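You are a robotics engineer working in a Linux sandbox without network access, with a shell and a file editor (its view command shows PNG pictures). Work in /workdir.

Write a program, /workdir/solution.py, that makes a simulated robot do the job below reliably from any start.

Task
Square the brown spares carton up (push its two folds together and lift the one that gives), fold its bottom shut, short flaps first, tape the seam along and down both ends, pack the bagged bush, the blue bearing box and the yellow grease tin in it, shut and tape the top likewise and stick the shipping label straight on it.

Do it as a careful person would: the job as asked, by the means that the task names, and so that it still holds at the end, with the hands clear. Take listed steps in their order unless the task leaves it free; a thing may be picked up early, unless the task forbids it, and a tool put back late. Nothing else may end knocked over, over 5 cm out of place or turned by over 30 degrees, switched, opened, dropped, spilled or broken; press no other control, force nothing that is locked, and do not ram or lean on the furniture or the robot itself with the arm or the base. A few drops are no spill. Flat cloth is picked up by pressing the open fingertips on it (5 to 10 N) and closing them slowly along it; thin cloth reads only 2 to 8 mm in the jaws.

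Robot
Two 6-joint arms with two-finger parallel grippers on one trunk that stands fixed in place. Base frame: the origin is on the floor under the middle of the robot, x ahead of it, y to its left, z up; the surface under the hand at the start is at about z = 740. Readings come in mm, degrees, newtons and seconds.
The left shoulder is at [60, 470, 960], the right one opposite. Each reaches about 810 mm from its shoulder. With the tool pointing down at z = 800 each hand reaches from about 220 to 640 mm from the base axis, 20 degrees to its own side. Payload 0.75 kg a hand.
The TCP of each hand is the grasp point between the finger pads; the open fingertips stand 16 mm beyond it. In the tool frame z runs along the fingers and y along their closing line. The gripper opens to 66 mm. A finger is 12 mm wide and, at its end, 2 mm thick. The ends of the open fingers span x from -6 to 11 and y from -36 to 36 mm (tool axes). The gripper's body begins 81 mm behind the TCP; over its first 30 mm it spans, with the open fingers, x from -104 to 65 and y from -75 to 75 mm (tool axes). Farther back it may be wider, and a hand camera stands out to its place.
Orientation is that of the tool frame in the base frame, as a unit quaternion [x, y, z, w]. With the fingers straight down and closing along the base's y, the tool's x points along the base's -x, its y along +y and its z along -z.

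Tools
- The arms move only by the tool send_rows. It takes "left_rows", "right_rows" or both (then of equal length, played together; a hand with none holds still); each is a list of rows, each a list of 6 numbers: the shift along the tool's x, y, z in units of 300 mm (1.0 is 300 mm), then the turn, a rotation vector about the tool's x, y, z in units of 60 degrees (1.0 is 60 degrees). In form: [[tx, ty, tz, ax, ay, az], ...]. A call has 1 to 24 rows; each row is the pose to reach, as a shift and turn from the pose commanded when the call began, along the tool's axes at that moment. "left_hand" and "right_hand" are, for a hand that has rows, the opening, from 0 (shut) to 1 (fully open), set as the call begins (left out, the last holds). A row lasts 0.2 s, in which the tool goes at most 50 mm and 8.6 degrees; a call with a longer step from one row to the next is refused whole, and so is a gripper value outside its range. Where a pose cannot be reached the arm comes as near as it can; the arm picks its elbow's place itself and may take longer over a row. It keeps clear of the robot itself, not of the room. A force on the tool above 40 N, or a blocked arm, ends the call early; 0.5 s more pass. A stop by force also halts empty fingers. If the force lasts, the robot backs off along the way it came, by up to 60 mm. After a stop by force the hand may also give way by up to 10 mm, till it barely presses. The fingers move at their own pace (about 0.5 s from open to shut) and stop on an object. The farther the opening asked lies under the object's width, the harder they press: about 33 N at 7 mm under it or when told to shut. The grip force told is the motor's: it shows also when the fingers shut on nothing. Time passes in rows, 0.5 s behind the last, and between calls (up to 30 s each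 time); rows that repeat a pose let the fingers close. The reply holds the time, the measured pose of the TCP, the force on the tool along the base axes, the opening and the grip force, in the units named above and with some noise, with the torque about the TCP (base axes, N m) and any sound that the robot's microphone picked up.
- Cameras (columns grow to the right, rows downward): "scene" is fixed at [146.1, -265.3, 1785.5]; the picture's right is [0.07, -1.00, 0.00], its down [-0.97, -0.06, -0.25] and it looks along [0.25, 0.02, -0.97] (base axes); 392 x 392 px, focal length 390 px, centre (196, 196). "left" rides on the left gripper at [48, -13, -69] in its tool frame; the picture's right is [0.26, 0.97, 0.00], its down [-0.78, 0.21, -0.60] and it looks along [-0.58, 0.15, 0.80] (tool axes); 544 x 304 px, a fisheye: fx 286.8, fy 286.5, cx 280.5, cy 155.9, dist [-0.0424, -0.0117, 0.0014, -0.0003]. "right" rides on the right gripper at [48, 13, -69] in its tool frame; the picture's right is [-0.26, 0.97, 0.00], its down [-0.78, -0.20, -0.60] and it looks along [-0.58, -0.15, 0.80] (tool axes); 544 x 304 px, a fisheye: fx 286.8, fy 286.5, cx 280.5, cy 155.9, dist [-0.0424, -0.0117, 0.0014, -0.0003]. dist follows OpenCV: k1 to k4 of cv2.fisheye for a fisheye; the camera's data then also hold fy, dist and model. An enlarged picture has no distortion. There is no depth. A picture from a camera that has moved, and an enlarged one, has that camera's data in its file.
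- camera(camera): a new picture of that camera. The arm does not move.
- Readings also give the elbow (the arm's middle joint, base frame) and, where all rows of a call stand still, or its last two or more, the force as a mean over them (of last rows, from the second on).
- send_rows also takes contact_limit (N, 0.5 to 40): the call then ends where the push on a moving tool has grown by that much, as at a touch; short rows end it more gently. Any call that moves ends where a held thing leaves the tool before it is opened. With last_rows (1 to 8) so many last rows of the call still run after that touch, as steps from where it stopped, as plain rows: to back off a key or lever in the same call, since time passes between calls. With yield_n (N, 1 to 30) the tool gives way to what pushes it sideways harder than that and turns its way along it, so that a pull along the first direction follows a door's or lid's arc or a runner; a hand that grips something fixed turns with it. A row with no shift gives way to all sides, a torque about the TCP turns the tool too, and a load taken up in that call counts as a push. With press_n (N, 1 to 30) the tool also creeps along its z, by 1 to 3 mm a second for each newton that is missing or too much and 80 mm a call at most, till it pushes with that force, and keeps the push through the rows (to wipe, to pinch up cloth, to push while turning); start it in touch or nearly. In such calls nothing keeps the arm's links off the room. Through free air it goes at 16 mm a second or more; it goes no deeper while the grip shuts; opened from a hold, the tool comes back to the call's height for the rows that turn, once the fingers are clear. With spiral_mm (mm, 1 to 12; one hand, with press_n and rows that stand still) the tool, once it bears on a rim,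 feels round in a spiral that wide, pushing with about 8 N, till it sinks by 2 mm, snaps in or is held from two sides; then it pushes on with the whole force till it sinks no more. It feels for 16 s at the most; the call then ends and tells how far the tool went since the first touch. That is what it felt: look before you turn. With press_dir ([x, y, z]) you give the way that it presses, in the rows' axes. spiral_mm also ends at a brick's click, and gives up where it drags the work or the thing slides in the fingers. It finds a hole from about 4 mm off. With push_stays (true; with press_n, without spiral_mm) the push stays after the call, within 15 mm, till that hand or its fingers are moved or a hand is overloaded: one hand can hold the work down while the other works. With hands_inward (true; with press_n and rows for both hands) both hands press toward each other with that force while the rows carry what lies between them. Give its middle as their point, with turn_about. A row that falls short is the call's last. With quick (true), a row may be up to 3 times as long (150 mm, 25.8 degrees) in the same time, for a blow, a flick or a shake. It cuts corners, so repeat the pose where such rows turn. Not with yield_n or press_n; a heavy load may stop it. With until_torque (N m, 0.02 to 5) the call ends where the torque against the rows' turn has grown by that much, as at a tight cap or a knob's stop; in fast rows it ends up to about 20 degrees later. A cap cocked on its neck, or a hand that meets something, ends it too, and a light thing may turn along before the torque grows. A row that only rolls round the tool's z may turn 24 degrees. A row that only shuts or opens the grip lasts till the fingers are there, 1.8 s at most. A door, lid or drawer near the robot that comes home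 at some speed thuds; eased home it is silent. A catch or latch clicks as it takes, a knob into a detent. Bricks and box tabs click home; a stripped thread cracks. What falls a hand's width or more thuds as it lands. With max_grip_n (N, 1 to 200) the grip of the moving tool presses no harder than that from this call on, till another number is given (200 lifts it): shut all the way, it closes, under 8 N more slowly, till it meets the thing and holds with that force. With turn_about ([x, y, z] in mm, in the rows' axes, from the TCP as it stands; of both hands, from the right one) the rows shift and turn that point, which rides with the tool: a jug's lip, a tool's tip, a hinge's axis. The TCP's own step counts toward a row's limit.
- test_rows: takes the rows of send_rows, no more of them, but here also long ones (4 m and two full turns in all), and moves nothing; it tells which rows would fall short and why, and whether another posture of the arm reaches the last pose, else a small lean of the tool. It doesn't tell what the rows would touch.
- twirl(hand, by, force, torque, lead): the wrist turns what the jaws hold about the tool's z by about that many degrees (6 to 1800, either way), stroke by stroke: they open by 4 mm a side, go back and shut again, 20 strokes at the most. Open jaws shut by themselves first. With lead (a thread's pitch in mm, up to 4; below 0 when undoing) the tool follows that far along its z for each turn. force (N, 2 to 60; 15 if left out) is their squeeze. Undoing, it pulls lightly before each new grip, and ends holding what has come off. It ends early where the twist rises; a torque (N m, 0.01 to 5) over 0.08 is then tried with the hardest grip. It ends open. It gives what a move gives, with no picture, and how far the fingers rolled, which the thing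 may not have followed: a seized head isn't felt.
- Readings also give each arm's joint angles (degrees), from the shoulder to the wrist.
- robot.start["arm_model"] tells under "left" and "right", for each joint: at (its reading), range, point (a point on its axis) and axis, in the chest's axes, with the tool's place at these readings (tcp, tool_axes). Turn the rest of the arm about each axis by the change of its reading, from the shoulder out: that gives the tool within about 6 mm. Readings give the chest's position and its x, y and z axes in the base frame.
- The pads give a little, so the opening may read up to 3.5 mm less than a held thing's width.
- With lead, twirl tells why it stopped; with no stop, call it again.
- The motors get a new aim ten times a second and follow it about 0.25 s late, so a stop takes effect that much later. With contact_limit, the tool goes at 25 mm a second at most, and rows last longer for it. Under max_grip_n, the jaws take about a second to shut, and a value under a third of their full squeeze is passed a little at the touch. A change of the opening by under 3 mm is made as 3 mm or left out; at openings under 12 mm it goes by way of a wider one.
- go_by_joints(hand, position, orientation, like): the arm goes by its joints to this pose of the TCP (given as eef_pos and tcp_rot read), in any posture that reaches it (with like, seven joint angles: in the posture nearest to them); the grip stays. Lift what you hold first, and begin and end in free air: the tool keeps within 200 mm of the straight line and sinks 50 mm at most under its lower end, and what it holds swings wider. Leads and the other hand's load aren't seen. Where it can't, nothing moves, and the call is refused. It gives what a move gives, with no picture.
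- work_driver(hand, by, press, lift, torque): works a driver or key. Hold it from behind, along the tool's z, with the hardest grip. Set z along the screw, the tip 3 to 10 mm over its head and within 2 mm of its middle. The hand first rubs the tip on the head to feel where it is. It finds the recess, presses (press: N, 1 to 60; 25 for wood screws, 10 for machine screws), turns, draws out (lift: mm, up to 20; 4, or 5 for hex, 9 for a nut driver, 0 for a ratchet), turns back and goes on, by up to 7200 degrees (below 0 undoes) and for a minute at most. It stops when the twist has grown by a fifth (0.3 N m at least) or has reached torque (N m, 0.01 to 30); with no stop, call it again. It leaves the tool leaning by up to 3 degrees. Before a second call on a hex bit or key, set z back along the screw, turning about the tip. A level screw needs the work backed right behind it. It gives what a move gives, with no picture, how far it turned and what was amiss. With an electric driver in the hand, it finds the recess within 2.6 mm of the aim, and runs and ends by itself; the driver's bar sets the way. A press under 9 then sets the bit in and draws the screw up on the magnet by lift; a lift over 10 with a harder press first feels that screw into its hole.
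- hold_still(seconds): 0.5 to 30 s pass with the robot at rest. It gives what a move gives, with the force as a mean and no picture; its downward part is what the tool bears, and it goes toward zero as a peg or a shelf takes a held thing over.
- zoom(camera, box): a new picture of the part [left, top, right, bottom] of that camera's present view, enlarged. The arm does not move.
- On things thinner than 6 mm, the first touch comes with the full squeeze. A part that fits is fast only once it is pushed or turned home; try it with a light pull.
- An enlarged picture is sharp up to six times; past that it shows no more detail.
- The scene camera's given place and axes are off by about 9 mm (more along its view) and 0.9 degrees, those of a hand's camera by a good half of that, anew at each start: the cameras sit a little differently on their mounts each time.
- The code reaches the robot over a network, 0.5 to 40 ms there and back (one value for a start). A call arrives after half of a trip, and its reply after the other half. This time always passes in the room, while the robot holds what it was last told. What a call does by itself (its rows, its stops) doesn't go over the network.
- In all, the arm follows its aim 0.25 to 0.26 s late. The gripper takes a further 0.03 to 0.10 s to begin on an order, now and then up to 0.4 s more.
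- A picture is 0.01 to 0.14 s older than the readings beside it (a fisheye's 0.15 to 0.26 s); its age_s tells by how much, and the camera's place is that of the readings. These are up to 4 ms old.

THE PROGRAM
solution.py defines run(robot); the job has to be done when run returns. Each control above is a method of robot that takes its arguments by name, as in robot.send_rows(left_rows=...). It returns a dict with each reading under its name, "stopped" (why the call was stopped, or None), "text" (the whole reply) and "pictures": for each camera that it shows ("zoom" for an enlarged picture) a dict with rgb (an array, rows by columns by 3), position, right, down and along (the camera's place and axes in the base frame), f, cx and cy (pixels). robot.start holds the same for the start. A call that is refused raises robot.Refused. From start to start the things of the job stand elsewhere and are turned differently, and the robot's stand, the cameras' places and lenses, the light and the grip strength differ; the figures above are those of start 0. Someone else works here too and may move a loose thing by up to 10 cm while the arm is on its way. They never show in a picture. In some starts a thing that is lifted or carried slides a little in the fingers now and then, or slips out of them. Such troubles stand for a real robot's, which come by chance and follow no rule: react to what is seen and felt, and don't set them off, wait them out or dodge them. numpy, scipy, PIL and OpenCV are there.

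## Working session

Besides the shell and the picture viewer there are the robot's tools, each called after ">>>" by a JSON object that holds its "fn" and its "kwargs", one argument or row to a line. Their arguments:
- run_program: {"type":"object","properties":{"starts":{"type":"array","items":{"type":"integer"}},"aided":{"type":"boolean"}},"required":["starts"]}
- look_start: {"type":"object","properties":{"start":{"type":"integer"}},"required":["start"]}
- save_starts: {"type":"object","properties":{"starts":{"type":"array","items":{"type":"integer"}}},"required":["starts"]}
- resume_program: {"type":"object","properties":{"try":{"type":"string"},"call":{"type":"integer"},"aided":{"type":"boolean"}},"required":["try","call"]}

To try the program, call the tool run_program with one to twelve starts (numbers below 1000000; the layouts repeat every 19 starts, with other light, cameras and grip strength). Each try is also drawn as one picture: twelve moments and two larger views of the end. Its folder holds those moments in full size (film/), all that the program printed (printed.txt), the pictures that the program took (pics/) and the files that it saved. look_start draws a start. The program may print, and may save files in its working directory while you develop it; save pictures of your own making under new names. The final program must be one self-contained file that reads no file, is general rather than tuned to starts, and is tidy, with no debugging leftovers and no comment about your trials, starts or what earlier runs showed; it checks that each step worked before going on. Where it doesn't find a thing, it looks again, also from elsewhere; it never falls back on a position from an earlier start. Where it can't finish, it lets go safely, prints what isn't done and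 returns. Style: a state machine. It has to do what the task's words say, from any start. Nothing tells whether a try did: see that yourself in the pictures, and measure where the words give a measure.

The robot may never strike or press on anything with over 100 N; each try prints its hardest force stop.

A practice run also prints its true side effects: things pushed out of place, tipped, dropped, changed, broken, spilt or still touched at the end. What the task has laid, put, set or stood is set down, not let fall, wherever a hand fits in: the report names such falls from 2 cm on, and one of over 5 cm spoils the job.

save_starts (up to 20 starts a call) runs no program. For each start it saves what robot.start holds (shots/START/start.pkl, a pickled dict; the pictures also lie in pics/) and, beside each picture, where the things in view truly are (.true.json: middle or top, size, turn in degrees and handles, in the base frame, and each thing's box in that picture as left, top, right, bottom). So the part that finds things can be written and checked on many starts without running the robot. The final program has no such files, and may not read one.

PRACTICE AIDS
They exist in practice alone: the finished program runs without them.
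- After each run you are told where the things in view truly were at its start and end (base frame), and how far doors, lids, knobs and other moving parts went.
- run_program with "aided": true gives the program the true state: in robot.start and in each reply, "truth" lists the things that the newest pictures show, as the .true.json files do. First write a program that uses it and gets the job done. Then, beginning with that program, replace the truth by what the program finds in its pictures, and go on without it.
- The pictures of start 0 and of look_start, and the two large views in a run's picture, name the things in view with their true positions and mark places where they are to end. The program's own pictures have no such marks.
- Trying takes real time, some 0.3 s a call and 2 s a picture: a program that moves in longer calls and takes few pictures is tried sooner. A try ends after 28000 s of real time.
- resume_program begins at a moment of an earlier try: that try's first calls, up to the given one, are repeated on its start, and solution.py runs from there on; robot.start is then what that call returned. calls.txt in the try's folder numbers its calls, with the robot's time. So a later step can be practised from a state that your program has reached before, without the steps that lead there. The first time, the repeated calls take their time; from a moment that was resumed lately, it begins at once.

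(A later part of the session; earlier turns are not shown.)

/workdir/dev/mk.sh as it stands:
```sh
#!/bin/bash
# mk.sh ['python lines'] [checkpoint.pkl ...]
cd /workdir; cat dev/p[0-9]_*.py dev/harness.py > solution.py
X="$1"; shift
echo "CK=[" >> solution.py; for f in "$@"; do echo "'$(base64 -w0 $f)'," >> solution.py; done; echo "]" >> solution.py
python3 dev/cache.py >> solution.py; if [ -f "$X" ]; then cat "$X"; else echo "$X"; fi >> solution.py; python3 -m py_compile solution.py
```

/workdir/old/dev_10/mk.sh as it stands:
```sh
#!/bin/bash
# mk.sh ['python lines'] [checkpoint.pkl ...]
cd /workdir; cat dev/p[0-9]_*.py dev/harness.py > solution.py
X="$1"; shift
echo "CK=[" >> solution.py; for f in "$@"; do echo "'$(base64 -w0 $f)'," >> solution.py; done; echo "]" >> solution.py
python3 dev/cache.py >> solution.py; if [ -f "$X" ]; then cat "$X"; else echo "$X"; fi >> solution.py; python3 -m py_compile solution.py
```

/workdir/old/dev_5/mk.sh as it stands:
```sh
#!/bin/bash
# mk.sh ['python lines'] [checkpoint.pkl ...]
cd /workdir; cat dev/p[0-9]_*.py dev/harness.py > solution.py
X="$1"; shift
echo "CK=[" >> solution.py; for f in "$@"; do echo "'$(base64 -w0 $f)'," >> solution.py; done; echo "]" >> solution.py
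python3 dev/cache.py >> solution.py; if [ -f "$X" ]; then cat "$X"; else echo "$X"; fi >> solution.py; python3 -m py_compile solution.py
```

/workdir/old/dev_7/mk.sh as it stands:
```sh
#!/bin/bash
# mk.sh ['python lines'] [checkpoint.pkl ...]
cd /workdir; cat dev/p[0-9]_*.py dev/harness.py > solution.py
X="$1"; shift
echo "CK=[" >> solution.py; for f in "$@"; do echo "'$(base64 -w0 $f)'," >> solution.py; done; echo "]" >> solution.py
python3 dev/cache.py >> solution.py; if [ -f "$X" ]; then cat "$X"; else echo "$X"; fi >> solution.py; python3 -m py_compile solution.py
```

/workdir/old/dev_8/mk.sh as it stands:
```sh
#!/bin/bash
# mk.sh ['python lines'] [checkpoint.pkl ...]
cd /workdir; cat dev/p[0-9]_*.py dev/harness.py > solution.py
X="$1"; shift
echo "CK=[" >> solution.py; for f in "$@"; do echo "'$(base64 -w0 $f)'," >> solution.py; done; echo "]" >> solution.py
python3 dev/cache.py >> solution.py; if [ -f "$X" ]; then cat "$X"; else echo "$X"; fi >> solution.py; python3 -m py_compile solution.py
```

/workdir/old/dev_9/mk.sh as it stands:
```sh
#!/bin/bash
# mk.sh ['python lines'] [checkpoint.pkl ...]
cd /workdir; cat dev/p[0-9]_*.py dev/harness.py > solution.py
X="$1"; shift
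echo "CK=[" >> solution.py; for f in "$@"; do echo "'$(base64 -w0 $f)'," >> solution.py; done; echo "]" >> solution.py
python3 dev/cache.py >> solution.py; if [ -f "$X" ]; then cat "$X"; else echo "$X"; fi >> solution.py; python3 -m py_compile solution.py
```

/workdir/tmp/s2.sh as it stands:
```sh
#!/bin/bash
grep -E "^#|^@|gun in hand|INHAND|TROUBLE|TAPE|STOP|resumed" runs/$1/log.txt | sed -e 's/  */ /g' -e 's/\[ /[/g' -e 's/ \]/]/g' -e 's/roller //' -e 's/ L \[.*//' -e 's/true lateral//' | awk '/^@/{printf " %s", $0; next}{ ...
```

```bash
cd /workdir; cat > dev/final.py <<'EOF'
# builds the final solution.py from dev/p*.py without the DEV parts
import glob,re,ast,sys
out=[]
for f in sorted(glob.glob('/workdir/dev/p[0-9]_*.py')):
    for l in open(f):
        if '# DEV' in l: continue
        out.append(l)
src=''.join(out)
tree=ast.parse(src)
dest=sys.argv[1] if len(sys.argv)>1 else '/workdir/solution.py'
open(dest,'w').write(src)
names=[n.id for n in ast.walk(tree) if isinstance(n,ast.Name) and isinstance(n.ctx,ast.Load)]+[n.attr for n in ast.walk(tree) if isinstance(n,ast.Attribute) and isinstance(n.ctx,ast.Load)]
for n in ast.walk(tree):
    if isinstance(n,(ast.FunctionDef,ast.ClassDef)) and n.name not in names and not n.name.startswith('__') and n.name!='run': print('unused def',n.name)
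    if isinstance(n,ast.FunctionDef):
        loads={m.id for m in ast.walk(n) if isinstance(m,ast.Name) and isinstance(m.ctx,ast.Load)}
        for m in ast.walk(n):
            if isinstance(m,ast.Name) and isinstance(m.ctx,ast.Store) and m.id not in loads and m.id!='_': print('unused local',n.name,m.id)
            if isinstance(m,ast.arg) and m.arg not in loads and m.arg not in('self','_') : print('unused arg',n.name,m.arg)
for n in tree.body:
    if isinstance(n,ast.Assign):
        for m in ast.walk(n.targets[0]):
            if isinstance(m,ast.Name) and m.id not in names: print('unused const',m.id)
    if isinstance(n,(ast.Import,ast.ImportFrom)):
        for a in n.names:
            if (a.asname or a.name) not in names: print('unused import',a.name)
import builtins
stored={n.id for n in ast.walk(tree) if isinstance(n,ast.Name) and isinstance(n.ctx,ast.Store)}|{n.name for n in ast.walk(tree) if isinstance(n,(ast.FunctionDef,ast.ClassDef,ast.ExceptHandler))}|{n.arg for n in ast.walk(tree) if isinstance(n,ast.arg)}|{(a.asname or a.name) for n in ast.walk(tree) if isinstance(n,(ast.Import,ast.ImportFrom)) for a in n.names}
for n in ast.walk(tree):
    if isinstance(n,ast.Name) and n.id not in stored and not hasattr(builtins,n.id): print('UNDEFINED',n.id,n.lineno)
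for i,l in enumerate(src.split('\n')):
    if len(l)>145: print('long',i+1,len(l))
print(len(out),'lines')
EOF
python3 dev/final.py tmp/final.py; grep -n "# DEV" dev/p*.py | grep -vE "^\S+\s+(say|show|check_|tr|pic|keep|swung|lateral|if grip is not None: say)" | cut -c1-160
```

```text
unused local jacobian wrist
unused local patches count
unused local choose cost
unused arg plan_gun x
unused arg item_way name
unused arg daring x
unused local take_label cost
long 591 155
long 1042 146
long 1089 149
long 1099 146
long 1313 159
long 1387 152
long 1420 147
long 1549 151
long 1986 146
2610 lines
dev/p4_plan.py:149:    if best[0] < 15: say('TRAVEL', hand, 'room', round(best[0]), len(best[1]))  # DEV
dev/p7_act.py:101:                note = round(room), round(cost)  # DEV
dev/p7_act.py:224:TAG = {}  # DEV
dev/p7_act.py:318:        TAG[hand] = option  # DEV
```

```bash
cd /workdir; mkdir -p old/dev_11; cp dev/*.py dev/*.sh old/dev_11/; dev/mk.sh 'CACHE=False'
```

```text
(no output)
```

>>> {"fn": "run_program", "kwargs": {
  "starts": [34,50,55,58,59,62,67,68,70],
  "aided": true
}}

```text
start 34: the program ran to its end; ended at 1388 s after 813 calls; force stops 0; side effects: none; picture: runs/103_start34/film.png
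truly, at the start (base frame, mm): brown spares carton middle [320.0, -45.0, 742.0], turned -90.0 degrees; bagged bush middle [311.0, 337.0, 760.0], turned 94.0 degrees; brown spares carton inside top [275.0, -45.0, 828.0], turned -90.0 degrees; blue bearing box middle [373.0, 262.0, 751.0], turned -104.0 degrees; yellow grease tin middle [337.0, 143.0, 755.0], turned -172.0 degrees; shipping label middle [450.0, 180.0, 815.0], turned -90.0 degrees; brown spares carton left wall middle [320.0, -10.0, 749.0], turned to 2.0 degrees (shut 90.0, open 0.0); brown spares carton left top flap middle [410.0, -10.0, 749.0], turned to 0.0 degrees (shut 90.0, open 0.0); label feeder middle [476.0, 180.0, 777.0], turned -90.0 degrees; brown spares carton front top flap middle [414.0, -45.0, 742.0], turned to 0.0 degrees (shut 90.0, open 0.0); brown spares carton left bottom flap middle [230.0, -10.0, 749.0], turned to 0.0 degrees (shut 90.0, open 0.0); brown spares carton front bottom flap middle [226.0, -45.0, 742.0], turned to 0.0 degrees (shut 90.0, open 0.0); brown spares carton back wall middle [320.0, -215.0, 752.0], turned to 178.0 degrees (shut 90.0, open 0.0); brown spares carton back top flap middle [414.0, -215.0, 752.0], turned to 0.0 degrees (shut 90.0, open 0.0); brown spares carton back bottom flap middle [226.0, -215.0, 752.0], turned to 0.0 degrees (shut 90.0, open 0.0); carton leaflet middle [709.0, -150.0, 873.0], turned -90.0 degrees
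truly, at the end (base frame, mm): brown spares carton middle [437.0, -137.0, 792.0], turned -60.0 degrees; shipping label middle [332.0, -202.0, 845.0], turned -149.0 degrees; red tape gun middle [356.0, -464.0, 769.0], turned 10.0 degrees; label feeder middle [476.0, 180.0, 777.0], turned -90.0 degrees
truly, parts that move: brown spares carton left wall turns from 90 (shut) to 0 (open) degrees: 2 at the start, 2 to 135 on the way, 89.3 at the end; brown spares carton left top flap turns from 90 (shut) to 0 (open) degrees: 0 at the start, 0 to 143.9 on the way, 89.9 at the end; brown spares carton front top flap turns from 90 (shut) to 0 (open) degrees: 0 at the start, -0.7 to 90.4 on the way, 90.2 at the end; brown spares carton left bottom flap turns from 90 (shut) to 0 (open) degrees: 0 at the start, 0 to 171.9 on the way, 89.7 at the end; brown spares carton front bottom flap turns from 90 (shut) to 0 (open) degrees: 0 at the start, 0 to 90.3 on the way, 90 at the end; brown spares carton back wall turns from 90 (shut) to 0 (open) degrees: 178 at the start, 45 to 178 on the way, 90.7 at the end; brown spares carton back top flap turns from 90 (shut) to 0 (open) degrees: 0 at the start, 0 to 90.3 on the way, 89.9 at the end; brown spares carton back bottom flap turns from 90 (shut) to 0 (open) degrees: 0 at the start, 0 to 90.3 on the way, 90 at the end
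fold_longs: a long flap does not go down
check_tape: the tape does not cover the seam and both ends
Done.

start 50: the program ran to its end; ended at 925 s after 536 calls; force stops 1, the hardest at 40 N; side effects: none; picture: runs/103_start50/film.png
truly, at the start (base frame, mm): brown spares carton middle [278.0, -240.0, 742.0], turned -89.0 degrees; bagged bush middle [275.0, 37.0, 760.0], turned -65.0 degrees; brown spares carton inside top [233.0, -241.0, 828.0], turned -89.0 degrees; blue bearing box middle [240.0, 118.0, 751.0], turned -20.0 degrees; yellow grease tin middle [332.0, 224.0, 755.0], turned 155.0 degrees; shipping label middle [378.0, 24.0, 815.0], turned -74.0 degrees; brown spares carton left top flap middle [367.0, -202.0, 749.0], turned to 0.0 degrees (shut 90.0, open 0.0); brown spares carton left wall middle [277.0, -205.0, 749.0], turned to 2.0 degrees (shut 90.0, open 0.0); brown spares carton front top flap middle [372.0, -237.0, 742.0], turned to 0.0 degrees (shut 90.0, open 0.0); label feeder middle [403.0, 31.0, 777.0], turned -74.0 degrees; brown spares carton left bottom flap middle [187.0, -207.0, 749.0], turned to 0.0 degrees (shut 90.0, open 0.0); brown spares carton back top flap middle [376.0, -407.0, 752.0], turned to 0.0 degrees (shut 90.0, open 0.0); brown spares carton back wall middle [282.0, -410.0, 752.0], turned to 178.0 degrees (shut 90.0, open 0.0); brown spares carton front bottom flap middle [184.0, -242.0, 742.0], turned to 0.0 degrees (shut 90.0, open 0.0); brown spares carton back bottom flap middle [188.0, -412.0, 752.0], turned to 0.0 degrees (shut 90.0, open 0.0); carton leaflet middle [620.0, -392.0, 873.0], turned -91.0 degrees
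truly, at the end (base frame, mm): brown spares carton middle [241.0, -241.0, 876.0], turned -68.0 degrees; bagged bush middle [275.0, 37.0, 760.0], turned -65.0 degrees; brown spares carton inside top [322.0, -208.0, 921.0], turned -68.0 degrees; blue bearing box middle [240.0, 118.0, 751.0], turned -20.0 degrees; yellow grease tin middle [332.0, 224.0, 755.0], turned 155.0 degrees; shipping label middle [378.0, 24.0, 815.0], turned -74.0 degrees
truly, parts that move: brown spares carton left top flap turns from 90 (shut) to 0 (open) degrees: 0 at the start, 0 to 0 on the way, 0 at the end; brown spares carton left wall turns from 90 (shut) to 0 (open) degrees: 2 at the start, 2 to 135.1 on the way, 88.5 at the end; brown spares carton front top flap turns from 90 (shut) to 0 (open) degrees: 0 at the start, -15.9 to 10.1 on the way, 0.7 at the end; brown spares carton left bottom flap turns from 90 (shut) to 0 (open) degrees: 0 at the start, 0 to 172 on the way, 90.7 at the end; brown spares carton back top flap turns from 90 (shut) to 0 (open) degrees: 0 at the start, -0.1 to 18.1 on the way, 5.6 at the end; brown spares carton back wall turns from 90 (shut) to 0 (open) degrees: 178 at the start, 45 to 178 on the way, 91.5 at the end; brown spares carton front bottom flap turns from 90 (shut) to 0 (open) degrees: 0 at the start, 0 to 90.3 on the way, 53.4 at the end; brown spares carton back bottom flap turns from 90 (shut) to 0 (open) degrees: 0 at the start, 0 to 90.3 on the way, 53.4 at the end
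fold_longs: a long flap does not go down
tape: the tape gun has slid in the jaws
take_gun: stopped in row 10 (right hand): the held thing left the tool; the commanded pose is now the measured one
tape: the tape gun has slid in the jaws
tape: stopped in row 13 (right hand): the held thing left the tool; the commanded pose is now the measured one
place_gun: stopped in row 4 (right hand): the force on the tool passed its limit at 40 N (the readings are from after the stop); the commanded pose is now the measured one
check_tape: the tape does not cover the seam and both ends
tape: the tape gun has slid in the jaws
tape: stopped in row 22 (right hand): the held thing left the tool; the commanded pose is now the measured one
place_gun: the right arm finds no clear way to do it
place_gun: the right arm finds no clear way to do it
place_gun: the right arm finds no clear way to do it
place_gun: the right arm finds no clear way to do it
check_tape: the tape does not cover the seam and both ends
ready_gun: the right arm finds no clear way to do it
place_gun: the right arm finds no clear way to do it
ready_gun: the right arm finds no clear way to do it
place_gun: the right arm finds no clear way to do it
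ready_gun: the right arm finds no clear way to do it
place_gun: the right arm finds no clear way to do it
ready_gun: the right arm finds no clear way to do it
place_gun: the right arm finds no clear way to do it
ready_gun: the right arm finds no clear way to do it
Not done: shut and tape its bottom; pack the bagged bush; pack the blue bearing box; pack the yellow grease tin; shut and tape its top; stick the label on

start 55: the program ran to its end; ended at 1381 s after 784 calls; force stops 0; side effects: none; picture: runs/103_start55/film.png
truly, at the start (base frame, mm): brown spares carton middle [406.0, -205.0, 742.0], turned -81.0 degrees; bagged bush middle [307.0, -25.0, 760.0], turned 156.0 degrees; brown spares carton inside top [361.0, -212.0, 828.0], turned -81.0 degrees; blue bearing box middle [303.0, 199.0, 751.0], turned -69.0 degrees; yellow grease tin middle [389.0, 65.0, 755.0], turned 44.0 degrees; shipping label middle [559.0, -54.0, 815.0], turned -93.0 degrees; brown spares carton front bottom flap middle [313.0, -219.0, 742.0], turned to 0.0 degrees (shut 90.0, open 0.0); brown spares carton back bottom flap middle [339.0, -387.0, 752.0], turned to 0.0 degrees (shut 90.0, open 0.0); brown spares carton left bottom flap middle [311.0, -184.0, 749.0], turned to 0.0 degrees (shut 90.0, open 0.0); brown spares carton back wall middle [432.0, -373.0, 752.0], turned to 178.0 degrees (shut 90.0, open 0.0); brown spares carton left wall middle [400.0, -170.0, 749.0], turned to 2.0 degrees (shut 90.0, open 0.0); label feeder middle [585.0, -56.0, 777.0], turned -93.0 degrees; brown spares carton left top flap middle [489.0, -156.0, 749.0], turned to 0.0 degrees (shut 90.0, open 0.0); brown spares carton front top flap middle [498.0, -190.0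, 742.0], turned to 0.0 degrees (shut 90.0, open 0.0); brown spares carton back top flap middle [524.0, -358.0, 752.0], turned to 0.0 degrees (shut 90.0, open 0.0); red tape gun middle [435.0, -604.0, 769.0], turned 3.0 degrees
truly, at the end (base frame, mm): brown spares carton middle [422.0, -147.0, 792.0], turned -60.0 degrees; shipping label middle [309.0, -215.0, 845.0], turned -152.0 degrees; red tape gun middle [439.0, -607.0, 769.0], turned 2.0 degrees
truly, parts that move: brown spares carton front bottom flap turns from 90 (shut) to 0 (open) degrees: 0 at the start, -1.2 to 90.3 on the way, 90 at the end; brown spares carton back bottom flap turns from 90 (shut) to 0 (open) degrees: 0 at the start, -1.5 to 90.3 on the way, 90 at the end; brown spares carton left bottom flap turns from 90 (shut) to 0 (open) degrees: 0 at the start, 0 to 172 on the way, 89.7 at the end; brown spares carton back wall turns from 90 (shut) to 0 (open) degrees: 178 at the start, 45 to 178 on the way, 90.5 at the end; brown spares carton left wall turns from 90 (shut) to 0 (open) degrees: 2 at the start, 2 to 135.1 on the way, 89.5 at the end; brown spares carton left top flap turns from 90 (shut) to 0 (open) degrees: 0 at the start, 0 to 143.8 on the way, 89.9 at the end; brown spares carton front top flap turns from 90 (shut) to 0 (open) degrees: 0 at the start, -0.6 to 90.3 on the way, 90.2 at the end; brown spares carton back top flap turns from 90 (shut) to 0 (open) degrees: 0 at the start, 0 to 90.3 on the way, 89.8 at the end
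make_room: stopped in row 6 (left hand): the held thing left the tool; the commanded pose is now the measured one
square: the carton springs back from square
fold_longs: a long flap does not go down
tape: the tape gun has slid in the jaws
take_gun: the tape gun does not lie handy
Done.

start 58: the program ran to its end; ended at 1280 s after 749 calls; force stops 0; side effects: none; picture: runs/103_start58/film.png
truly, at the start (base frame, mm): brown spares carton middle [407.0, -162.0, 742.0], turned -111.0 degrees; bagged bush middle [269.0, 177.0, 760.0], turned 1.0 degrees; brown spares carton inside top [365.0, -146.0, 828.0], turned -111.0 degrees; blue bearing box middle [232.0, -16.0, 751.0], turned -180.0 degrees; yellow grease tin middle [282.0, 89.0, 755.0], turned -171.0 degrees; shipping label middle [418.0, 45.0, 815.0], turned -91.0 degrees; brown spares carton back wall middle [347.0, -321.0, 752.0], turned to 178.0 degrees (shut 90.0, open 0.0); brown spares carton back bottom flap middle [259.0, -288.0, 752.0], turned to 0.0 degrees (shut 90.0, open 0.0); label feeder middle [444.0, 45.0, 777.0], turned -91.0 degrees; brown spares carton front bottom flap middle [319.0, -129.0, 742.0], turned to 0.0 degrees (shut 90.0, open 0.0); brown spares carton left wall middle [419.0, -129.0, 749.0], turned to 2.0 degrees (shut 90.0, open 0.0); brown spares carton back top flap middle [435.0, -354.0, 752.0], turned to 0.0 degrees (shut 90.0, open 0.0); brown spares carton left bottom flap middle [335.0, -97.0, 749.0], turned to 0.0 degrees (shut 90.0, open 0.0); brown spares carton front top flap middle [495.0, -195.0, 742.0], turned to 0.0 degrees (shut 90.0, open 0.0); brown spares carton left top flap middle [503.0, -161.0, 749.0], turned to 0.0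 degrees (shut 90.0, open 0.0); carton leaflet middle [727.0, -214.0, 873.0], turned -86.0 degrees
truly, at the end (base frame, mm): brown spares carton middle [432.0, -165.0, 792.0], turned -64.0 degrees; shipping label middle [322.0, -224.0, 845.0], turned -153.0 degrees; red tape gun middle [437.0, -647.0, 769.0], turned 7.0 degrees
truly, parts that move: brown spares carton back wall turns from 90 (shut) to 0 (open) degrees: 178 at the start, 45 to 178 on the way, 90.7 at the end; brown spares carton back bottom flap turns from 90 (shut) to 0 (open) degrees: 0 at the start, 0 to 90.3 on the way, 90 at the end; brown spares carton front bottom flap turns from 90 (shut) to 0 (open) degrees: 0 at the start, 0 to 90.3 on the way, 90 at the end; brown spares carton left wall turns from 90 (shut) to 0 (open) degrees: 2 at the start, 2 to 135.1 on the way, 89.3 at the end; brown spares carton back top flap turns from 90 (shut) to 0 (open) degrees: 0 at the start, 0 to 90.3 on the way, 89.9 at the end; brown spares carton left bottom flap turns from 90 (shut) to 0 (open) degrees: 0 at the start, 0 to 171.8 on the way, 89.7 at the end; brown spares carton front top flap turns from 90 (shut) to 0 (open) degrees: 0 at the start, -0.1 to 90.3 on the way, 90.2 at the end; brown spares carton left top flap turns from 90 (shut) to 0 (open) degrees: 0 at the start, 0 to 144 on the way, 89.9 at the end
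return_gun: stopped in row 5 (right hand): the held thing left the tool; the commanded pose is now the measured one
pack: the jaws missed the yellow grease tin
fold_longs: a long flap does not go down
take_gun: stopped in row 18 (right hand): the held thing left the tool; the commanded pose is now the measured one
Done.

start 59: the program ran to its end; ended at 1249 s after 726 calls; force stops 0; side effects: spares carton back is still touched; picture: runs/103_start59/film.png
truly, at the start (base frame, mm): brown spares carton middle [354.0, -200.0, 742.0], turned -99.0 degrees; bagged bush middle [319.0, 103.0, 760.0], turned -63.0 degrees; brown spares carton inside top [310.0, -193.0, 828.0], turned -99.0 degrees; blue bearing box middle [318.0, 8.0, 751.0], turned -166.0 degrees; yellow grease tin middle [414.0, 170.0, 755.0], turned -103.0 degrees; shipping label middle [454.0, 10.0, 815.0], turned -93.0 degrees; brown spares carton left wall middle [359.0, -165.0, 749.0], turned to 2.0 degrees (shut 90.0, open 0.0); brown spares carton left bottom flap middle [270.0, -151.0, 749.0], turned to 0.0 degrees (shut 90.0, open 0.0); brown spares carton front bottom flap middle [261.0, -185.0, 742.0], turned to 0.0 degrees (shut 90.0, open 0.0); brown spares carton left top flap middle [448.0, -180.0, 749.0], turned to 0.0 degrees (shut 90.0, open 0.0); brown spares carton front top flap middle [446.0, -215.0, 742.0], turned to 0.0 degrees (shut 90.0, open 0.0); brown spares carton back wall middle [327.0, -368.0, 752.0], turned to 178.0 degrees (shut 90.0, open 0.0); brown spares carton back bottom flap middle [234.0, -353.0, 752.0], turned to 0.0 degrees (shut 90.0, open 0.0); brown spares carton back top flap middle [420.0, -383.0, 752.0], turned to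 0.0 degrees (shut 90.0, open 0.0); label feeder middle [480.0, 8.0, 777.0], turned -93.0 degrees; carton leaflet middle [643.0, -319.0, 873.0], turned -91.0 degrees
truly, at the end (base frame, mm): brown spares carton middle [386.0, -163.0, 792.0], turned -59.0 degrees; shipping label middle [280.0, -235.0, 845.0], turned -148.0 degrees; red tape gun middle [356.0, -631.0, 769.0], turned -8.0 degrees
truly, parts that move: brown spares carton left wall turns from 90 (shut) to 0 (open) degrees: 2 at the start, 2 to 135 on the way, 89.6 at the end; brown spares carton left bottom flap turns from 90 (shut) to 0 (open) degrees: 0 at the start, 0 to 171.7 on the way, 89.7 at the end; brown spares carton front bottom flap turns from 90 (shut) to 0 (open) degrees: 0 at the start, 0 to 90.3 on the way, 90 at the end; brown spares carton left top flap turns from 90 (shut) to 0 (open) degrees: 0 at the start, 0 to 143.8 on the way, 89.9 at the end; brown spares carton front top flap turns from 90 (shut) to 0 (open) degrees: 0 at the start, 0 to 90.3 on the way, 90.2 at the end; brown spares carton back wall turns from 90 (shut) to 0 (open) degrees: 178 at the start, 45 to 178 on the way, 90.4 at the end; brown spares carton back bottom flap turns from 90 (shut) to 0 (open) degrees: 0 at the start, -0.1 to 90.3 on the way, 90 at the end; brown spares carton back top flap turns from 90 (shut) to 0 (open) degrees: 0 at the start, -0.3 to 90.3 on the way, 89.8 at the end
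fold_longs: a long flap does not go down
ready_gun: the hands do not feel the carton between them
Done.

start 62: the program ran to its end; ended at 1184 s after 679 calls; force stops 0; side effects: none; picture: runs/103_start62/film.png
truly, at the start (base frame, mm): bagged bush middle [473.0, 161.0, 760.0], turned -51.0 degrees; brown spares carton inside top [375.0, -195.0, 828.0], turned -90.0 degrees; blue bearing box middle [450.0, 46.0, 751.0], turned 78.0 degrees; yellow grease tin middle [334.0, 78.0, 755.0], turned 122.0 degrees; shipping label middle [550.0, 30.0, 815.0], turned -90.0 degrees; brown spares carton back wall middle [420.0, -365.0, 752.0], turned to 178.0 degrees (shut 90.0, open 0.0); brown spares carton back bottom flap middle [326.0, -365.0, 752.0], turned to 0.0 degrees (shut 90.0, open 0.0); brown spares carton front bottom flap middle [326.0, -195.0, 742.0], turned to 0.0 degrees (shut 90.0, open 0.0); brown spares carton left bottom flap middle [330.0, -160.0, 749.0], turned to 0.0 degrees (shut 90.0, open 0.0); brown spares carton left wall middle [420.0, -160.0, 749.0], turned to 2.0 degrees (shut 90.0, open 0.0); brown spares carton back top flap middle [514.0, -365.0, 752.0], turned to 0.0 degrees (shut 90.0, open 0.0); brown spares carton front top flap middle [514.0, -195.0, 742.0], turned to 0.0 degrees (shut 90.0, open 0.0); brown spares carton left top flap middle [510.0, -160.0, 749.0], turned to 0.0 degrees (shut 90.0, open 0.0); label feeder middle [576.0, 30.0, 777.0], turned -90.0 degrees
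truly, at the end (base frame, mm): brown spares carton middle [457.0, -141.0, 792.0], turned -63.0 degrees; shipping label middle [344.0, -200.0, 845.0], turned -153.0 degrees; red tape gun middle [457.0, -619.0, 769.0], turned 8.0 degrees
truly, parts that move: brown spares carton back wall turns from 90 (shut) to 0 (open) degrees: 178 at the start, 45 to 178 on the way, 92 at the end; brown spares carton back bottom flap turns from 90 (shut) to 0 (open) degrees: 0 at the start, 0 to 90.3 on the way, 90 at the end; brown spares carton front bottom flap turns from 90 (shut) to 0 (open) degrees: 0 at the start, 0 to 90.3 on the way, 90 at the end; brown spares carton left bottom flap turns from 90 (shut) to 0 (open) degrees: 0 at the start, 0 to 172 on the way, 89.7 at the end; brown spares carton left wall turns from 90 (shut) to 0 (open) degrees: 2 at the start, 2 to 135.1 on the way, 88 at the end; brown spares carton back top flap turns from 90 (shut) to 0 (open) degrees: 0 at the start, -0.2 to 90.3 on the way, 89.8 at the end; brown spares carton front top flap turns from 90 (shut) to 0 (open) degrees: 0 at the start, -1.7 to 90.3 on the way, 90.2 at the end; brown spares carton left top flap turns from 90 (shut) to 0 (open) degrees: 0 at the start, 0 to 172 on the way, 90.1 at the end
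check_tape: the tape does not cover the seam and both ends
Done.

start 67: the program ran to its end; ended at 1023 s after 617 calls; force stops 0; side effects: none; picture: runs/103_start67/film.png
truly, at the start (base frame, mm): bagged bush middle [431.0, 41.0, 760.0], turned -36.0 degrees; brown spares carton inside top [425.0, -245.0, 828.0], turned -90.0 degrees; blue bearing box middle [551.0, 107.0, 751.0], turned -136.0 degrees; yellow grease tin middle [454.0, 125.0, 755.0], turned -27.0 degrees; shipping label middle [600.0, -20.0, 815.0], turned -90.0 degrees; green tote tag middle [370.0, 555.0, 783.0], turned -90.0 degrees; divider stand middle [483.0, 590.0, 753.0], turned -90.0 degrees; cross divider middle [535.0, 614.0, 768.0], turned 0.0 degrees; cross divider middle [535.0, 566.0, 768.0], turned 0.0 degrees; cross divider middle [535.0, 518.0, 768.0], turned 0.0 degrees; brown spares carton left bottom flap middle [380.0, -210.0, 749.0], turned to 0.0 degrees (shut 90.0, open 0.0); brown spares carton front bottom flap middle [376.0, -245.0, 742.0], turned to 0.0 degrees (shut 90.0, open 0.0); brown spares carton left wall middle [470.0, -210.0, 749.0], turned to 2.0 degrees (shut 90.0, open 0.0); brown spares carton left top flap middle [560.0, -210.0, 749.0], turned to 0.0 degrees (shut 90.0, open 0.0); brown spares carton back bottom flap middle [376.0, -415.0, 752.0], turned to 0.0 degrees (shut 90.0, open 0.0); brown spares carton front top flap middle [564.0, -245.0, 742.0], turned to 0.0 degrees (shut 90.0, open 0.0)
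truly, at the end (base frame, mm): brown spares carton middle [473.0, -123.0, 792.0], turned -60.0 degrees; shipping label middle [439.0, -153.0, 845.0], turned -151.0 degrees
truly, parts that move: brown spares carton left bottom flap turns from 90 (shut) to 0 (open) degrees: 0 at the start, 0 to 172 on the way, 89.7 at the end; brown spares carton front bottom flap turns from 90 (shut) to 0 (open) degrees: 0 at the start, -0.1 to 90.3 on the way, 90 at the end; brown spares carton left wall turns from 90 (shut) to 0 (open) degrees: 2 at the start, 2 to 135 on the way, 87.8 at the end; brown spares carton left top flap turns from 90 (shut) to 0 (open) degrees: 0 at the start, 0 to 172 on the way, 90 at the end; brown spares carton back bottom flap turns from 90 (shut) to 0 (open) degrees: 0 at the start, 0 to 90.3 on the way, 90 at the end; brown spares carton front top flap turns from 90 (shut) to 0 (open) degrees: 0 at the start, 0 to 90.3 on the way, 90.3 at the end; brown spares carton back wall turns from 90 (shut) to 0 (open) degrees: 178 at the start, 45 to 178 on the way, 92.2 at the end; brown spares carton back top flap turns from 90 (shut) to 0 (open) degrees: 0 at the start, 0 to 90.3 on the way, 89.6 at the end
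Done.

start 68: the program ran to its end; ended at 1095 s after 630 calls; force stops 2, the hardest at 43 N; side effects: none; picture: runs/103_start68/film.png
truly, at the start (base frame, mm): bagged bush middle [462.0, 65.0, 760.0], turned 175.0 degrees; brown spares carton inside top [408.0, -195.0, 828.0], turned -89.0 degrees; blue bearing box middle [306.0, 42.0, 751.0], turned -150.0 degrees; yellow grease tin middle [328.0, 161.0, 755.0], turned -43.0 degrees; shipping label middle [588.0, 9.0, 815.0], turned -71.0 degrees; brown spares carton back wall middle [456.0, -364.0, 752.0], turned to 178.0 degrees (shut 90.0, open 0.0); brown spares carton back bottom flap middle [362.0, -366.0, 752.0], turned to 0.0 degrees (shut 90.0, open 0.0); brown spares carton back top flap middle [550.0, -362.0, 752.0], turned to 0.0 degrees (shut 90.0, open 0.0); brown spares carton front bottom flap middle [359.0, -196.0, 742.0], turned to 0.0 degrees (shut 90.0, open 0.0); brown spares carton left bottom flap middle [362.0, -161.0, 749.0], turned to 0.0 degrees (shut 90.0, open 0.0); brown spares carton left wall middle [452.0, -159.0, 749.0], turned to 2.0 degrees (shut 90.0, open 0.0); brown spares carton front top flap middle [547.0, -192.0, 742.0], turned to 0.0 degrees (shut 90.0, open 0.0); brown spares carton left top flap middle [542.0, -157.0, 749.0], turned to 0.0 degrees (shut 90.0, open 0.0); red tape gun middle [489.0, -577.0, 769.0], turned -6.0 degrees; carton leaflet middle [797.0, -353.0, 873.0], turned -89.0 degrees; label feeder middle [612.0, 17.0, 777.0], turned -71.0 degrees
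truly, at the end (base frame, mm): brown spares carton middle [499.0, -185.0, 792.0], turned -57.0 degrees; bagged bush middle [477.0, -194.0, 763.0], turned 139.0 degrees; blue bearing box middle [405.0, -189.0, 758.0], turned -16.0 degrees; yellow grease tin middle [447.0, -228.0, 758.0], turned 157.0 degrees; shipping label middle [591.0, 11.0, 815.0], turned -70.0 degrees; cross divider middle [485.0, 568.0, 768.0], turned 0.0 degrees; cross divider middle [485.0, 616.0, 768.0], turned 0.0 degrees; divider stand middle [433.0, 640.0, 753.0], turned -90.0 degrees
truly, parts that move: brown spares carton back wall turns from 90 (shut) to 0 (open) degrees: 178 at the start, 45 to 178 on the way, 90.4 at the end; brown spares carton back bottom flap turns from 90 (shut) to 0 (open) degrees: 0 at the start, 0 to 90.3 on the way, 90 at the end; brown spares carton back top flap turns from 90 (shut) to 0 (open) degrees: 0 at the start, 0 to 155.1 on the way, 99.8 at the end; brown spares carton front bottom flap turns from 90 (shut) to 0 (open) degrees: 0 at the start, 0 to 90.3 on the way, 90 at the end; brown spares carton left bottom flap turns from 90 (shut) to 0 (open) degrees: 0 at the start, 0 to 172 on the way, 89.7 at the end; brown spares carton left wall turns from 90 (shut) to 0 (open) degrees: 2 at the start, 2 to 135 on the way, 89.6 at the end; brown spares carton front top flap turns from 90 (shut) to 0 (open) degrees: 0 at the start, -1.9 to 1 on the way, -0.9 at the end; brown spares carton left top flap turns from 90 (shut) to 0 (open) degrees: 0 at the start, 0 to 80.4 on the way, 31.1 at the end
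pack: stopped in row 4 (right hand): the force on the tool passed its limit at 43 N (the readings are from after the stop); the commanded pose is now the measured one
fold_shorts: stopped in row 7 (left hand): the force on the tool passed its limit at 40 N (the readings are from after the stop); the commanded pose is now the measured one
crease_shorts: the short flap was not pinched to its wall
crease_shorts: the short flap was not pinched to its wall
crease_shorts: the short flap was not pinched to its wall
crease_shorts: the short flap was not pinched to its wall
crease_shorts: the short flap was not pinched to its wall
Not done: shut and tape its top; stick the label on

start 70: the program ran to its end; ended at 1032 s after 610 calls; force stops 0; side effects: none; picture: runs/103_start70/film.png
truly, at the start (base frame, mm): brown spares carton middle [370.0, -145.0, 742.0], turned -90.0 degrees; bagged bush middle [369.0, 117.0, 760.0], turned 138.0 degrees; brown spares carton inside top [325.0, -145.0, 828.0], turned -90.0 degrees; blue bearing box middle [284.0, 238.0, 751.0], turned -159.0 degrees; yellow grease tin middle [261.0, 49.0, 755.0], turned -103.0 degrees; shipping label middle [500.0, 80.0, 815.0], turned -90.0 degrees; brown spares carton left bottom flap middle [280.0, -110.0, 749.0], turned to 0.0 degrees (shut 90.0, open 0.0); brown spares carton front bottom flap middle [276.0, -145.0, 742.0], turned to 0.0 degrees (shut 90.0, open 0.0); brown spares carton left wall middle [370.0, -110.0, 749.0], turned to 2.0 degrees (shut 90.0, open 0.0); brown spares carton back bottom flap middle [276.0, -315.0, 752.0], turned to 0.0 degrees (shut 90.0, open 0.0); brown spares carton back wall middle [370.0, -315.0, 752.0], turned to 178.0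 degrees (shut 90.0, open 0.0); brown spares carton left top flap middle [460.0, -110.0, 749.0], turned to 0.0 degrees (shut 90.0, open 0.0); brown spares carton front top flap middle [464.0, -145.0, 742.0], turned to 0.0 degrees (shut 90.0, open 0.0); brown spares carton back top flap middle [464.0, -315.0, 752.0], turned to 0.0 degrees (shut 90.0, open 0.0); label feeder middle [526.0, 80.0, 777.0], turned -90.0 degrees
truly, at the end (base frame, mm): brown spares carton middle [445.0, -146.0, 792.0], turned -63.0 degrees; shipping label middle [333.0, -205.0, 845.0], turned -152.0 degrees; red tape gun middle [406.0, -564.0, 769.0], turned 10.0 degrees
truly, parts that move: brown spares carton left bottom flap turns from 90 (shut) to 0 (open) degrees: 0 at the start, 0 to 172 on the way, 89.7 at the end; brown spares carton front bottom flap turns from 90 (shut) to 0 (open) degrees: 0 at the start, -0.6 to 90.3 on the way, 90 at the end; brown spares carton left wall turns from 90 (shut) to 0 (open) degrees: 2 at the start, 2 to 135 on the way, 89.3 at the end; brown spares carton back bottom flap turns from 90 (shut) to 0 (open) degrees: 0 at the start, -1.5 to 90.3 on the way, 90 at the end; brown spares carton back wall turns from 90 (shut) to 0 (open) degrees: 178 at the start, 45 to 178 on the way, 90.7 at the end; brown spares carton left top flap turns from 90 (shut) to 0 (open) degrees: 0 at the start, 0 to 143.8 on the way, 89.9 at the end; brown spares carton front top flap turns from 90 (shut) to 0 (open) degrees: 0 at the start, -0.5 to 90.3 on the way, 90.2 at the end; brown spares carton back top flap turns from 90 (shut) to 0 (open) degrees: 0 at the start, -0.7 to 90.4 on the way, 89.9 at the end
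fold_longs: a long flap does not go down
Done.
```

```bash
cd /workdir; for s in 34 50 55 58 59 62 67 68 70; do echo "$s: $(grep -E 'LATERAL|swivel|^TAPE|gun in hand|^== turn_over' runs/103_start$s/log.txt | sed -e 's/  */ /g' -e 's/LATERAL //' -e 's/ tilt / t/' -e 's/array//g' -e 's/gun in hand: roller \[.*\] \[ *\S* \S* \S* \S* \(\S*\) \S* *\]/\n   piv \1/' -e 's/swivel (\((\[[^]]*\])\).*/sw\1/' -e 's/== turn_over.*/--/' | tr '\n' ' ' | sed 's/piv/\n   piv/g')"; done; sed -n '/^def fold_long_flaps/,$p' dev/p7_act.py
```

```text
34:      
   piv 5.  first 0.8 t90  sw([ -2.9, -7.6, -11.3])  top -6.3 t90  last -12.9 t90 TAPE [100. 100. 100.] --      
   piv 3.4  first 0.8 t90  swivel False  top 19.5 t96  last 12.7 t93 TAPE [ 0. 45.5 18.2]      
   piv 5.1  first 2.0 t90  sw([ 1.3, 0.3, -22.9])  top 13.3 t96  last 8.3 t94 TAPE [100. 100. 100.] 
50:      
   piv 13. TAPE [0. 0. 0.] TAPE [0. 0. 0.] 
55:      
   piv 2.5  first -4.6 t89  sw([ 2.2, 0.2, -8. ])  top -6.3 t90  last -8.3 t92 TAPE [100. 100. 100.] --      
   piv 5.  first 7.4 t91  sw([ -1.3, -1.1, -21.6])  top -12.6 t90  last -12.8 t91 TAPE [ 86.4 63.6 100. ] 
58:      
   piv 1.  first -4.2 t88  top -1.8 t87  last -4.9 t90 TAPE [100. 100. 100.] --      
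   piv -1.7  first 1.7 t89  top 1.9 t90  last 1.8 t91 TAPE [100. 100. 100.] 
59:      
   piv 6.9  first -3.5 t89  sw([ 1. , -1.1, -3.1])  top 1.7 t90  last 2.0 t91 TAPE [100. 100. 100.] --      
   piv 3.9  first 2.6 t90  sw([ -1.1, 0.6, -19.5])  top -5.0 t90  last -8.4 t91 TAPE [100. 100. 100.] 
62:      
   piv 0.2  first -5.6 t88  top -2.4 t88  last 0.8 t90 TAPE [100. 100. 100.] --      
   piv 4.1  first -11.0 t87  top -10.6 t84  last -29.6 t86 TAPE [ 93.2 0. 100. ]      
   piv 2.1  first -0.0 t89  top -1.0 t86  last -10.8 t88 TAPE [100. 100. 100.] 
67:      
   piv -1.8  first 3.2 t90  sw([0.4, 1.1, 1.3])  top 3.1 t89  last -1.0 t90 TAPE [100. 100. 100.] --      
   piv -0.4  first -0.4 t89  sw([-1.3, -2.1, 0.6])  top 2.7 t88  last -3.5 t89 TAPE [100. 100. 100.] 
68:      
   piv -1.8  first 3.5 t89  top 3.2 t90  last 1.2 t91 TAPE [100. 100. 100.] -- 
70:      
   piv -0.5  first 3.4 t89  sw([ 2.6, 2.1, -7. ])  top 1.9 t90  last -1.8 t91 TAPE [100. 100. 100.] --      
   piv -0.9  first 1.6 t89  top 8.0 t91  last 9.7 t92 TAPE [100. 100. 100.] 
def fold_long_flaps(rig, stance, top, blocks):
    """Lay both long flaps over at once, so that their pushes cancel; the left hand ends holding both down."""
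    hinge = V(WIDTH / 2 + 8, top + 3)  # about which the fingertips swing

    def radius(fold):
        return np.interp(fold, [0, 35, 90], [68, 64, 72])

    def pose(hand, lean, x, y, z):
        return stance @ tips_at(V(x, y, z), V(0, -SIDE[hand] * sin(lean), -cos(lean)), SIDE[hand] * X)

    def on_flap(hand, lean, fold):
        x, z = hinge + radius(fold) * V(-sin(fold), cos(fold))
        return pose(hand, lean, SIDE[hand] * x, 30 - SIDE[hand] * 20, z)

    def handover(lean):
        return [on_flap('left', lean, fold) for fold in (70, 50, 30)] + [
            pose('left', lean, x, y, top + z) for x, y, z in ((50, 70, 95), (14, 85, 80), (14, 85, 30), (0, 85, 3))]

    def make(hand, lean):
        way = [on_flap(hand, lean, fold) for fold in (-16, 10, 30, 50, 70, 90)]
        return [shift(*stance[:3, 1] * SIDE[hand] * 20 + 55 * Z) @ way[0]] + way + (handover(lean) if hand == 'left' else [])

    def reached(hand):
        """The flap's angle; less where the fingertips have slid toward its hinge."""
        x, _, z = apply(inv(stance) @ rig.pose(hand), V(3, 0, 16))
        arm = V(z - hinge[1], hinge[0] - SIDE[hand] * x)
        return bearing(arm) - 1.2 * max(0, radius(bearing(arm)) - 12 - norm(arm))

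    leans, joints = choose_both(rig, make, {'left': (43, 48, 55), 'right': (48, 55)}, blocks)
    rig.grip(dict.fromkeys(HANDS, 0), 2)
    for hand in HANDS:
        travel(rig, hand, joints[hand], blocks + [carton_block(stance, top + FLAP)])
    rig.move({hand: on_flap(hand, leans[hand], -16) for hand in HANDS})
    fold, extra = -5, dict.fromkeys(HANDS, 0.0)  # the inward force that each soft arm needs besides, to keep up
    for _ in range(16):
        goal = min(fold + 15, 90)
        force = 4.5 + goal / 30
        rig.move({hand: [on_flap(hand, leans[hand], goal)] * 2 for hand in HANDS}, step=10, push={
            hand: stance[:3, :3] @ V(-side * (force * cos(goal) + extra[hand]), 0, -force * sin(goal) - 3 * cos(goal)) for hand, side in SIDE.items()})
        fold = min(map(reached, HANDS))
        say('   long %.0f -> %.0f %.0f' % (goal, *map(reached, HANDS)), 'extra', V(*extra.values()), *[apply(inv(stance) @ rig.pose(h), V(3, 0, 16)) - top * Z for h in HANDS])  # DEV
        if goal == 90 and fold > 85:
            break
        for hand, side in SIDE.items():
            extra[hand] = np.clip(extra[hand] + side * (rig.pose(hand) - rig.aim(hand))[:3, 3] @ stance[:3, 0] / 10, -3, 6)
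    expect(fold > 85, 'a long flap does not go down')
    show(rig, 'longs')  # DEV
    way = handover(leans['left'])
    rig.move({'left': way[:5]}, step=25, push={'left': NO_PUSH})
    rig.move({'left': way[4:5] * 2 + way[5:6]}, step=12, grip={'left': 66}, push={'left': -1.5 * stance[:3, 0]})
    rig.move({'left': way[6]}, step=8, push={'left': -4 * Z})
    rig.stay(['left'], push={'left': -12 * Z})
    rig.move({'right': shift(*stance[:3, :3] @ V(-50, -50, 80)) @ rig.aim('right')}, push={'right': NO_PUSH})
    show(rig, 'hold')  # DEV
    x, _, z = (inv(stance) @ (rig.pose('left') - rig.aim('left')))[:3, 3]
    expect(abs(x) < 20 and abs(z) < 9, 'the long flaps do not lie flat')
```

```bash
cd /workdir; for s in 34 50 55 58 59 70; do echo "--- $s"; grep -B9 "TROUBLE fold_longs" runs/103_start$s/log.txt | sed -e 's/  */ /g' | cut -c1-130 | grep -v "rest"; done | head -80
```

```text
--- 34
 long 23 -> 9 23 extra [6. 1.2] [82.2 12.1 71.9] [-69.8 49.4 58.9]
 long 24 -> 9 24 extra [6. 1.4] [81.5 12.1 71.9] [-68. 49.7 58.1]
 long 24 -> 12 25 extra [6. 1.5] [77.8 11.7 71.6] [-66.9 49.4 58.1]
 long 27 -> 14 27 extra [6. 1.6] [76.1 11.4 70.8] [-65.3 49.5 56.6]
 long 29 -> 17 29 extra [6. 1.8] [72.7 11.1 70. ] [-63.7 49.3 55.2]
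 long 32 -> 21 33 extra [6. 2.] [67. 10.5 69.7] [-60.6 49.4 53.6]
 long 36 -> 46 38 extra [6. 2.1] [33. 11.6 60.5] [-56.3 50.2 50.3]
 long 53 -> 69 57 extra [3.8 2.2] [-3.7 14.8 39.9] [-37.4 48. 39.2]
 long 72 -> 79 75 extra [-0.5 2. ] [ 9.8 14.9 19.4] [-24.7 45.9 21.2]
TROUBLE fold_longs a long flap does not go down | expect:117 < fold_long_flaps:1584 < fold_longs:2406
--- 50
 long 84 -> 66 80 extra [3.5 0.4] [41.7 10.1 23.8] [-24. 53.5 15.4]
 long 81 -> 68 79 extra [5.4 0.6] [40.2 10.2 23.6] [-26. 54.1 16.2]
 long 83 -> 67 79 extra [6. 0.8] [41. 10. 23.8] [-25.7 53.6 15.6]
 long 82 -> 68 79 extra [6. 1.1] [40.6 10. 23.8] [-26.1 53.7 15.8]
 long 83 -> 68 79 extra [6. 1.5] [40.8 10. 23.8] [-26.1 53.7 15.8]
 long 83 -> 68 79 extra [6. 1.8] [40.6 10. 23.8] [-26.1 53.7 15.8]
 long 83 -> 68 79 extra [6. 2.1] [40.6 10. 23.8] [-25.8 53.8 16.3]
 long 83 -> 68 79 extra [6. 2.4] [40.6 10. 23.8] [-25.9 53.8 15.8]
 long 83 -> 68 79 extra [6. 2.7] [40.6 10. 23.8] [-25.9 53.8 15.8]
TROUBLE fold_longs a long flap does not go down | expect:117 < fold_long_flaps:1584 < fold_longs:2406
--- 55
 long 22 -> 8 21 extra [6. 1.9] [83.7 12.9 68.8] [-70.9 50.1 60.9]
 long 23 -> 9 22 extra [6. 2.2] [82.3 13.6 68.8] [-69.9 50.2 60.5]
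 long 24 -> 10 23 extra [6. 2.4] [81.2 14. 68.3] [-68.5 50.2 59.4]
 long 25 -> 11 24 extra [6. 2.6] [80.1 13.5 68.3] [-67.5 50.3 59. ]
 long 26 -> 13 26 extra [6. 2.8] [77.7 13.3 67.7] [-66. 50.4 58.4]
 long 28 -> 15 28 extra [6. 3.] [75.3 13.2 67.2] [-64.1 50.4 57.1]
 long 30 -> 19 30 extra [6. 3.1] [71.9 12.7 65.8] [-62.3 51. 55.6]
 long 34 -> 25 35 extra [6. 3.3] [64.8 12.1 64.4] [-58. 50.7 53.5]
 long 40 -> 49 42 extra [6. 3.3] [30.4 12.3 56.5] [-51.8 49.5 48.2]
TROUBLE fold_longs a long flap does not go down | expect:117 < fold_long_flaps:1584 < fold_longs:2406
--- 58
 long 28 -> 16 28 extra [6. 1.7] [74.6 12.8 66.3] [-64.8 50.5 56.8]
 long 31 -> 19 31 extra [6. 1.9] [71.4 12.3 66.6] [-62. 50.7 54.6]
 long 34 -> 27 34 extra [6. 2.1] [61.9 11.6 62.9] [-59.5 50.6 52.7]
 long 42 -> 61 45 extra [6. 2.3] [ 3. 10.2 53.5] [-48.3 49.6 47.6]
 long 60 -> 68 63 extra [1.4 2.2] [ 5.8 11.6 38.7] [-32.4 48. 33.4]
 long 78 -> 79 81 extra [-1.4 2. ] [20. 12.4 16.7] [-21.8 47.8 14.5]
 long 90 -> 80 91 extra [-1.8 1.8] [18.5 8.7 16.1] [-19. 48. 1.8]
 long 90 -> 81 91 extra [-2.1 1.6] [18.5 9.1 15.3] [-19.2 48. 1.1]
 long 90 -> 80 91 extra [-2.4 1.4] [18.5 8.7 16.1] [-18.9 47.4 1.1]
TROUBLE fold_longs a long flap does not go down | expect:117 < fold_long_flaps:1584 < fold_longs:2406
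--- 59
 long 21 -> 7 20 extra [6. 1.3] [84.8 11.7 68.8] [-72. 49.6 60.3]
 long 22 -> 8 22 extra [6. 1.5] [83.5 11.7 68.2] [-70.7 49.9 59.3]
 long 23 -> 10 23 extra [6. 1.7] [81.1 11.5 67.9] [-69.5 49.7 59.1]
 long 25 -> 11 25 extra [6. 1.9] [80.2 11.6 67.6] [-67.4 49.9 57.6]
 long 26 -> 14 27 extra [6. 2.2] [76.7 11.4 67. ] [-65.8 50.1 56.7]
 long 29 -> 17 30 extra [6. 2.3] [73.8 11.3 66.1] [-62.8 50.2 55.2]
 long 32 -> 25 32 extra [6. 2.4] [65.2 10.8 63.8] [-61.1 50.9 53.6]
 long 40 -> 57 42 extra [6. 2.6] [ 9. 11.7 58.5] [-51.3 49.7 48.8]
 long 57 -> 70 62 extra [1.8 2.5] [ 3.6 14. 35.2] [-33.6 46.8 34.3]
TROUBLE fold_longs a long flap does not go down | expect:117 < fold_long_flaps:1584 < fold_longs:2406
--- 70
 long 28 -> 16 28 extra [6. 0.7] [76.4 12. 62.4] [-64. 48.2 56.5]
 long 31 -> 20 31 extra [6. 0.9] [71.8 11.7 61.6] [-61.6 48.7 55. ]
 long 35 -> 28 36 extra [6. 1.] [63.8 11.8 58.9] [-57.4 49. 51.5]
 long 43 -> 57 44 extra [6. 1.1] [17.3 12.4 52.6] [-51.8 49.5 45.7]
 long 59 -> 74 63 extra [2.9 1.4] [-4.7 14.7 31.9] [-36.3 46.7 31.9]
 long 78 -> 83 81 extra [-1. 1.5] [ 6.1 15. 13.5] [-23.3 45.2 14.1]
 long 90 -> 81 91 extra [-2.8 1.4] [12.4 10.9 15.1] [-19. 44.2 1.1]
 long 90 -> 82 92 extra [-3. 1.2] [12.2 11.3 14.3] [-18.9 44. 0.3]
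 long 90 -> 82 92 extra [-3. 1.] [12.2 11.2 14.9] [-18.1 44.1 0.8]
TROUBLE fold_longs a long flap does not go down | expect:117 < fold_long_flaps:1584 < fold_longs:2406
```

```bash
cd /workdir; for s in 34 50 55 58 59 62 67 68 70; do echo "--- $s"; awk '/TRUTH/&&/=/{t=$0} /pinch r/{p=p" "$(NF-8)"/"$(NF-7)} /^== fold_longs/{n=0; f=1} f&&/TRUTH/&&/=/&&n==0{s=$0} /   long /{n++} f&&(/^== take_gun/||/TROUBLE fold_longs/){sub(/.*t90/,"",s); print n, ($1=="TROUBLE"?"FAIL":"ok"), s; f=0}' runs/103_start$s/log.txt | sed -e 's/pe gun.*//' | cut -c1-110;  grep "pinch r" runs/103_start$s/log.txt | sed 's/.* w \([0-9.]*\) .*/\1/' | tr '\n' ' '; echo; done
```

```text
--- 34
7 ok 
16 FAIL 
8 ok 
6 ok 
6.8 7.8 21.6 6.2 
--- 50
16 FAIL 
6 ok 
6 ok 
6 ok 
6.6 7.0 
--- 55
7 ok 
16 FAIL 
8 ok 
6 ok 
6.2 7.0 22.2 7.0 
--- 58
7 ok 
16 FAIL 
8 ok 
6 ok 
6.9 7.4 21.9 6.9 
--- 59
7 ok 
16 FAIL 
8 ok 
7.1 7.6 21.8 6.4 
--- 62
7 ok 
7 ok 
6 ok 
6.5 7.1 6.8 6.6 
--- 67
6 ok 
7 ok 
6.8 6.8 6.8 6.8 
--- 68
6 ok 
6.5 6.5 0.0 0.0 0.0 0.0 0.0 
--- 70
7 ok 
16 FAIL 
8 ok 
6.6 6.9 21.3 6.6 
```

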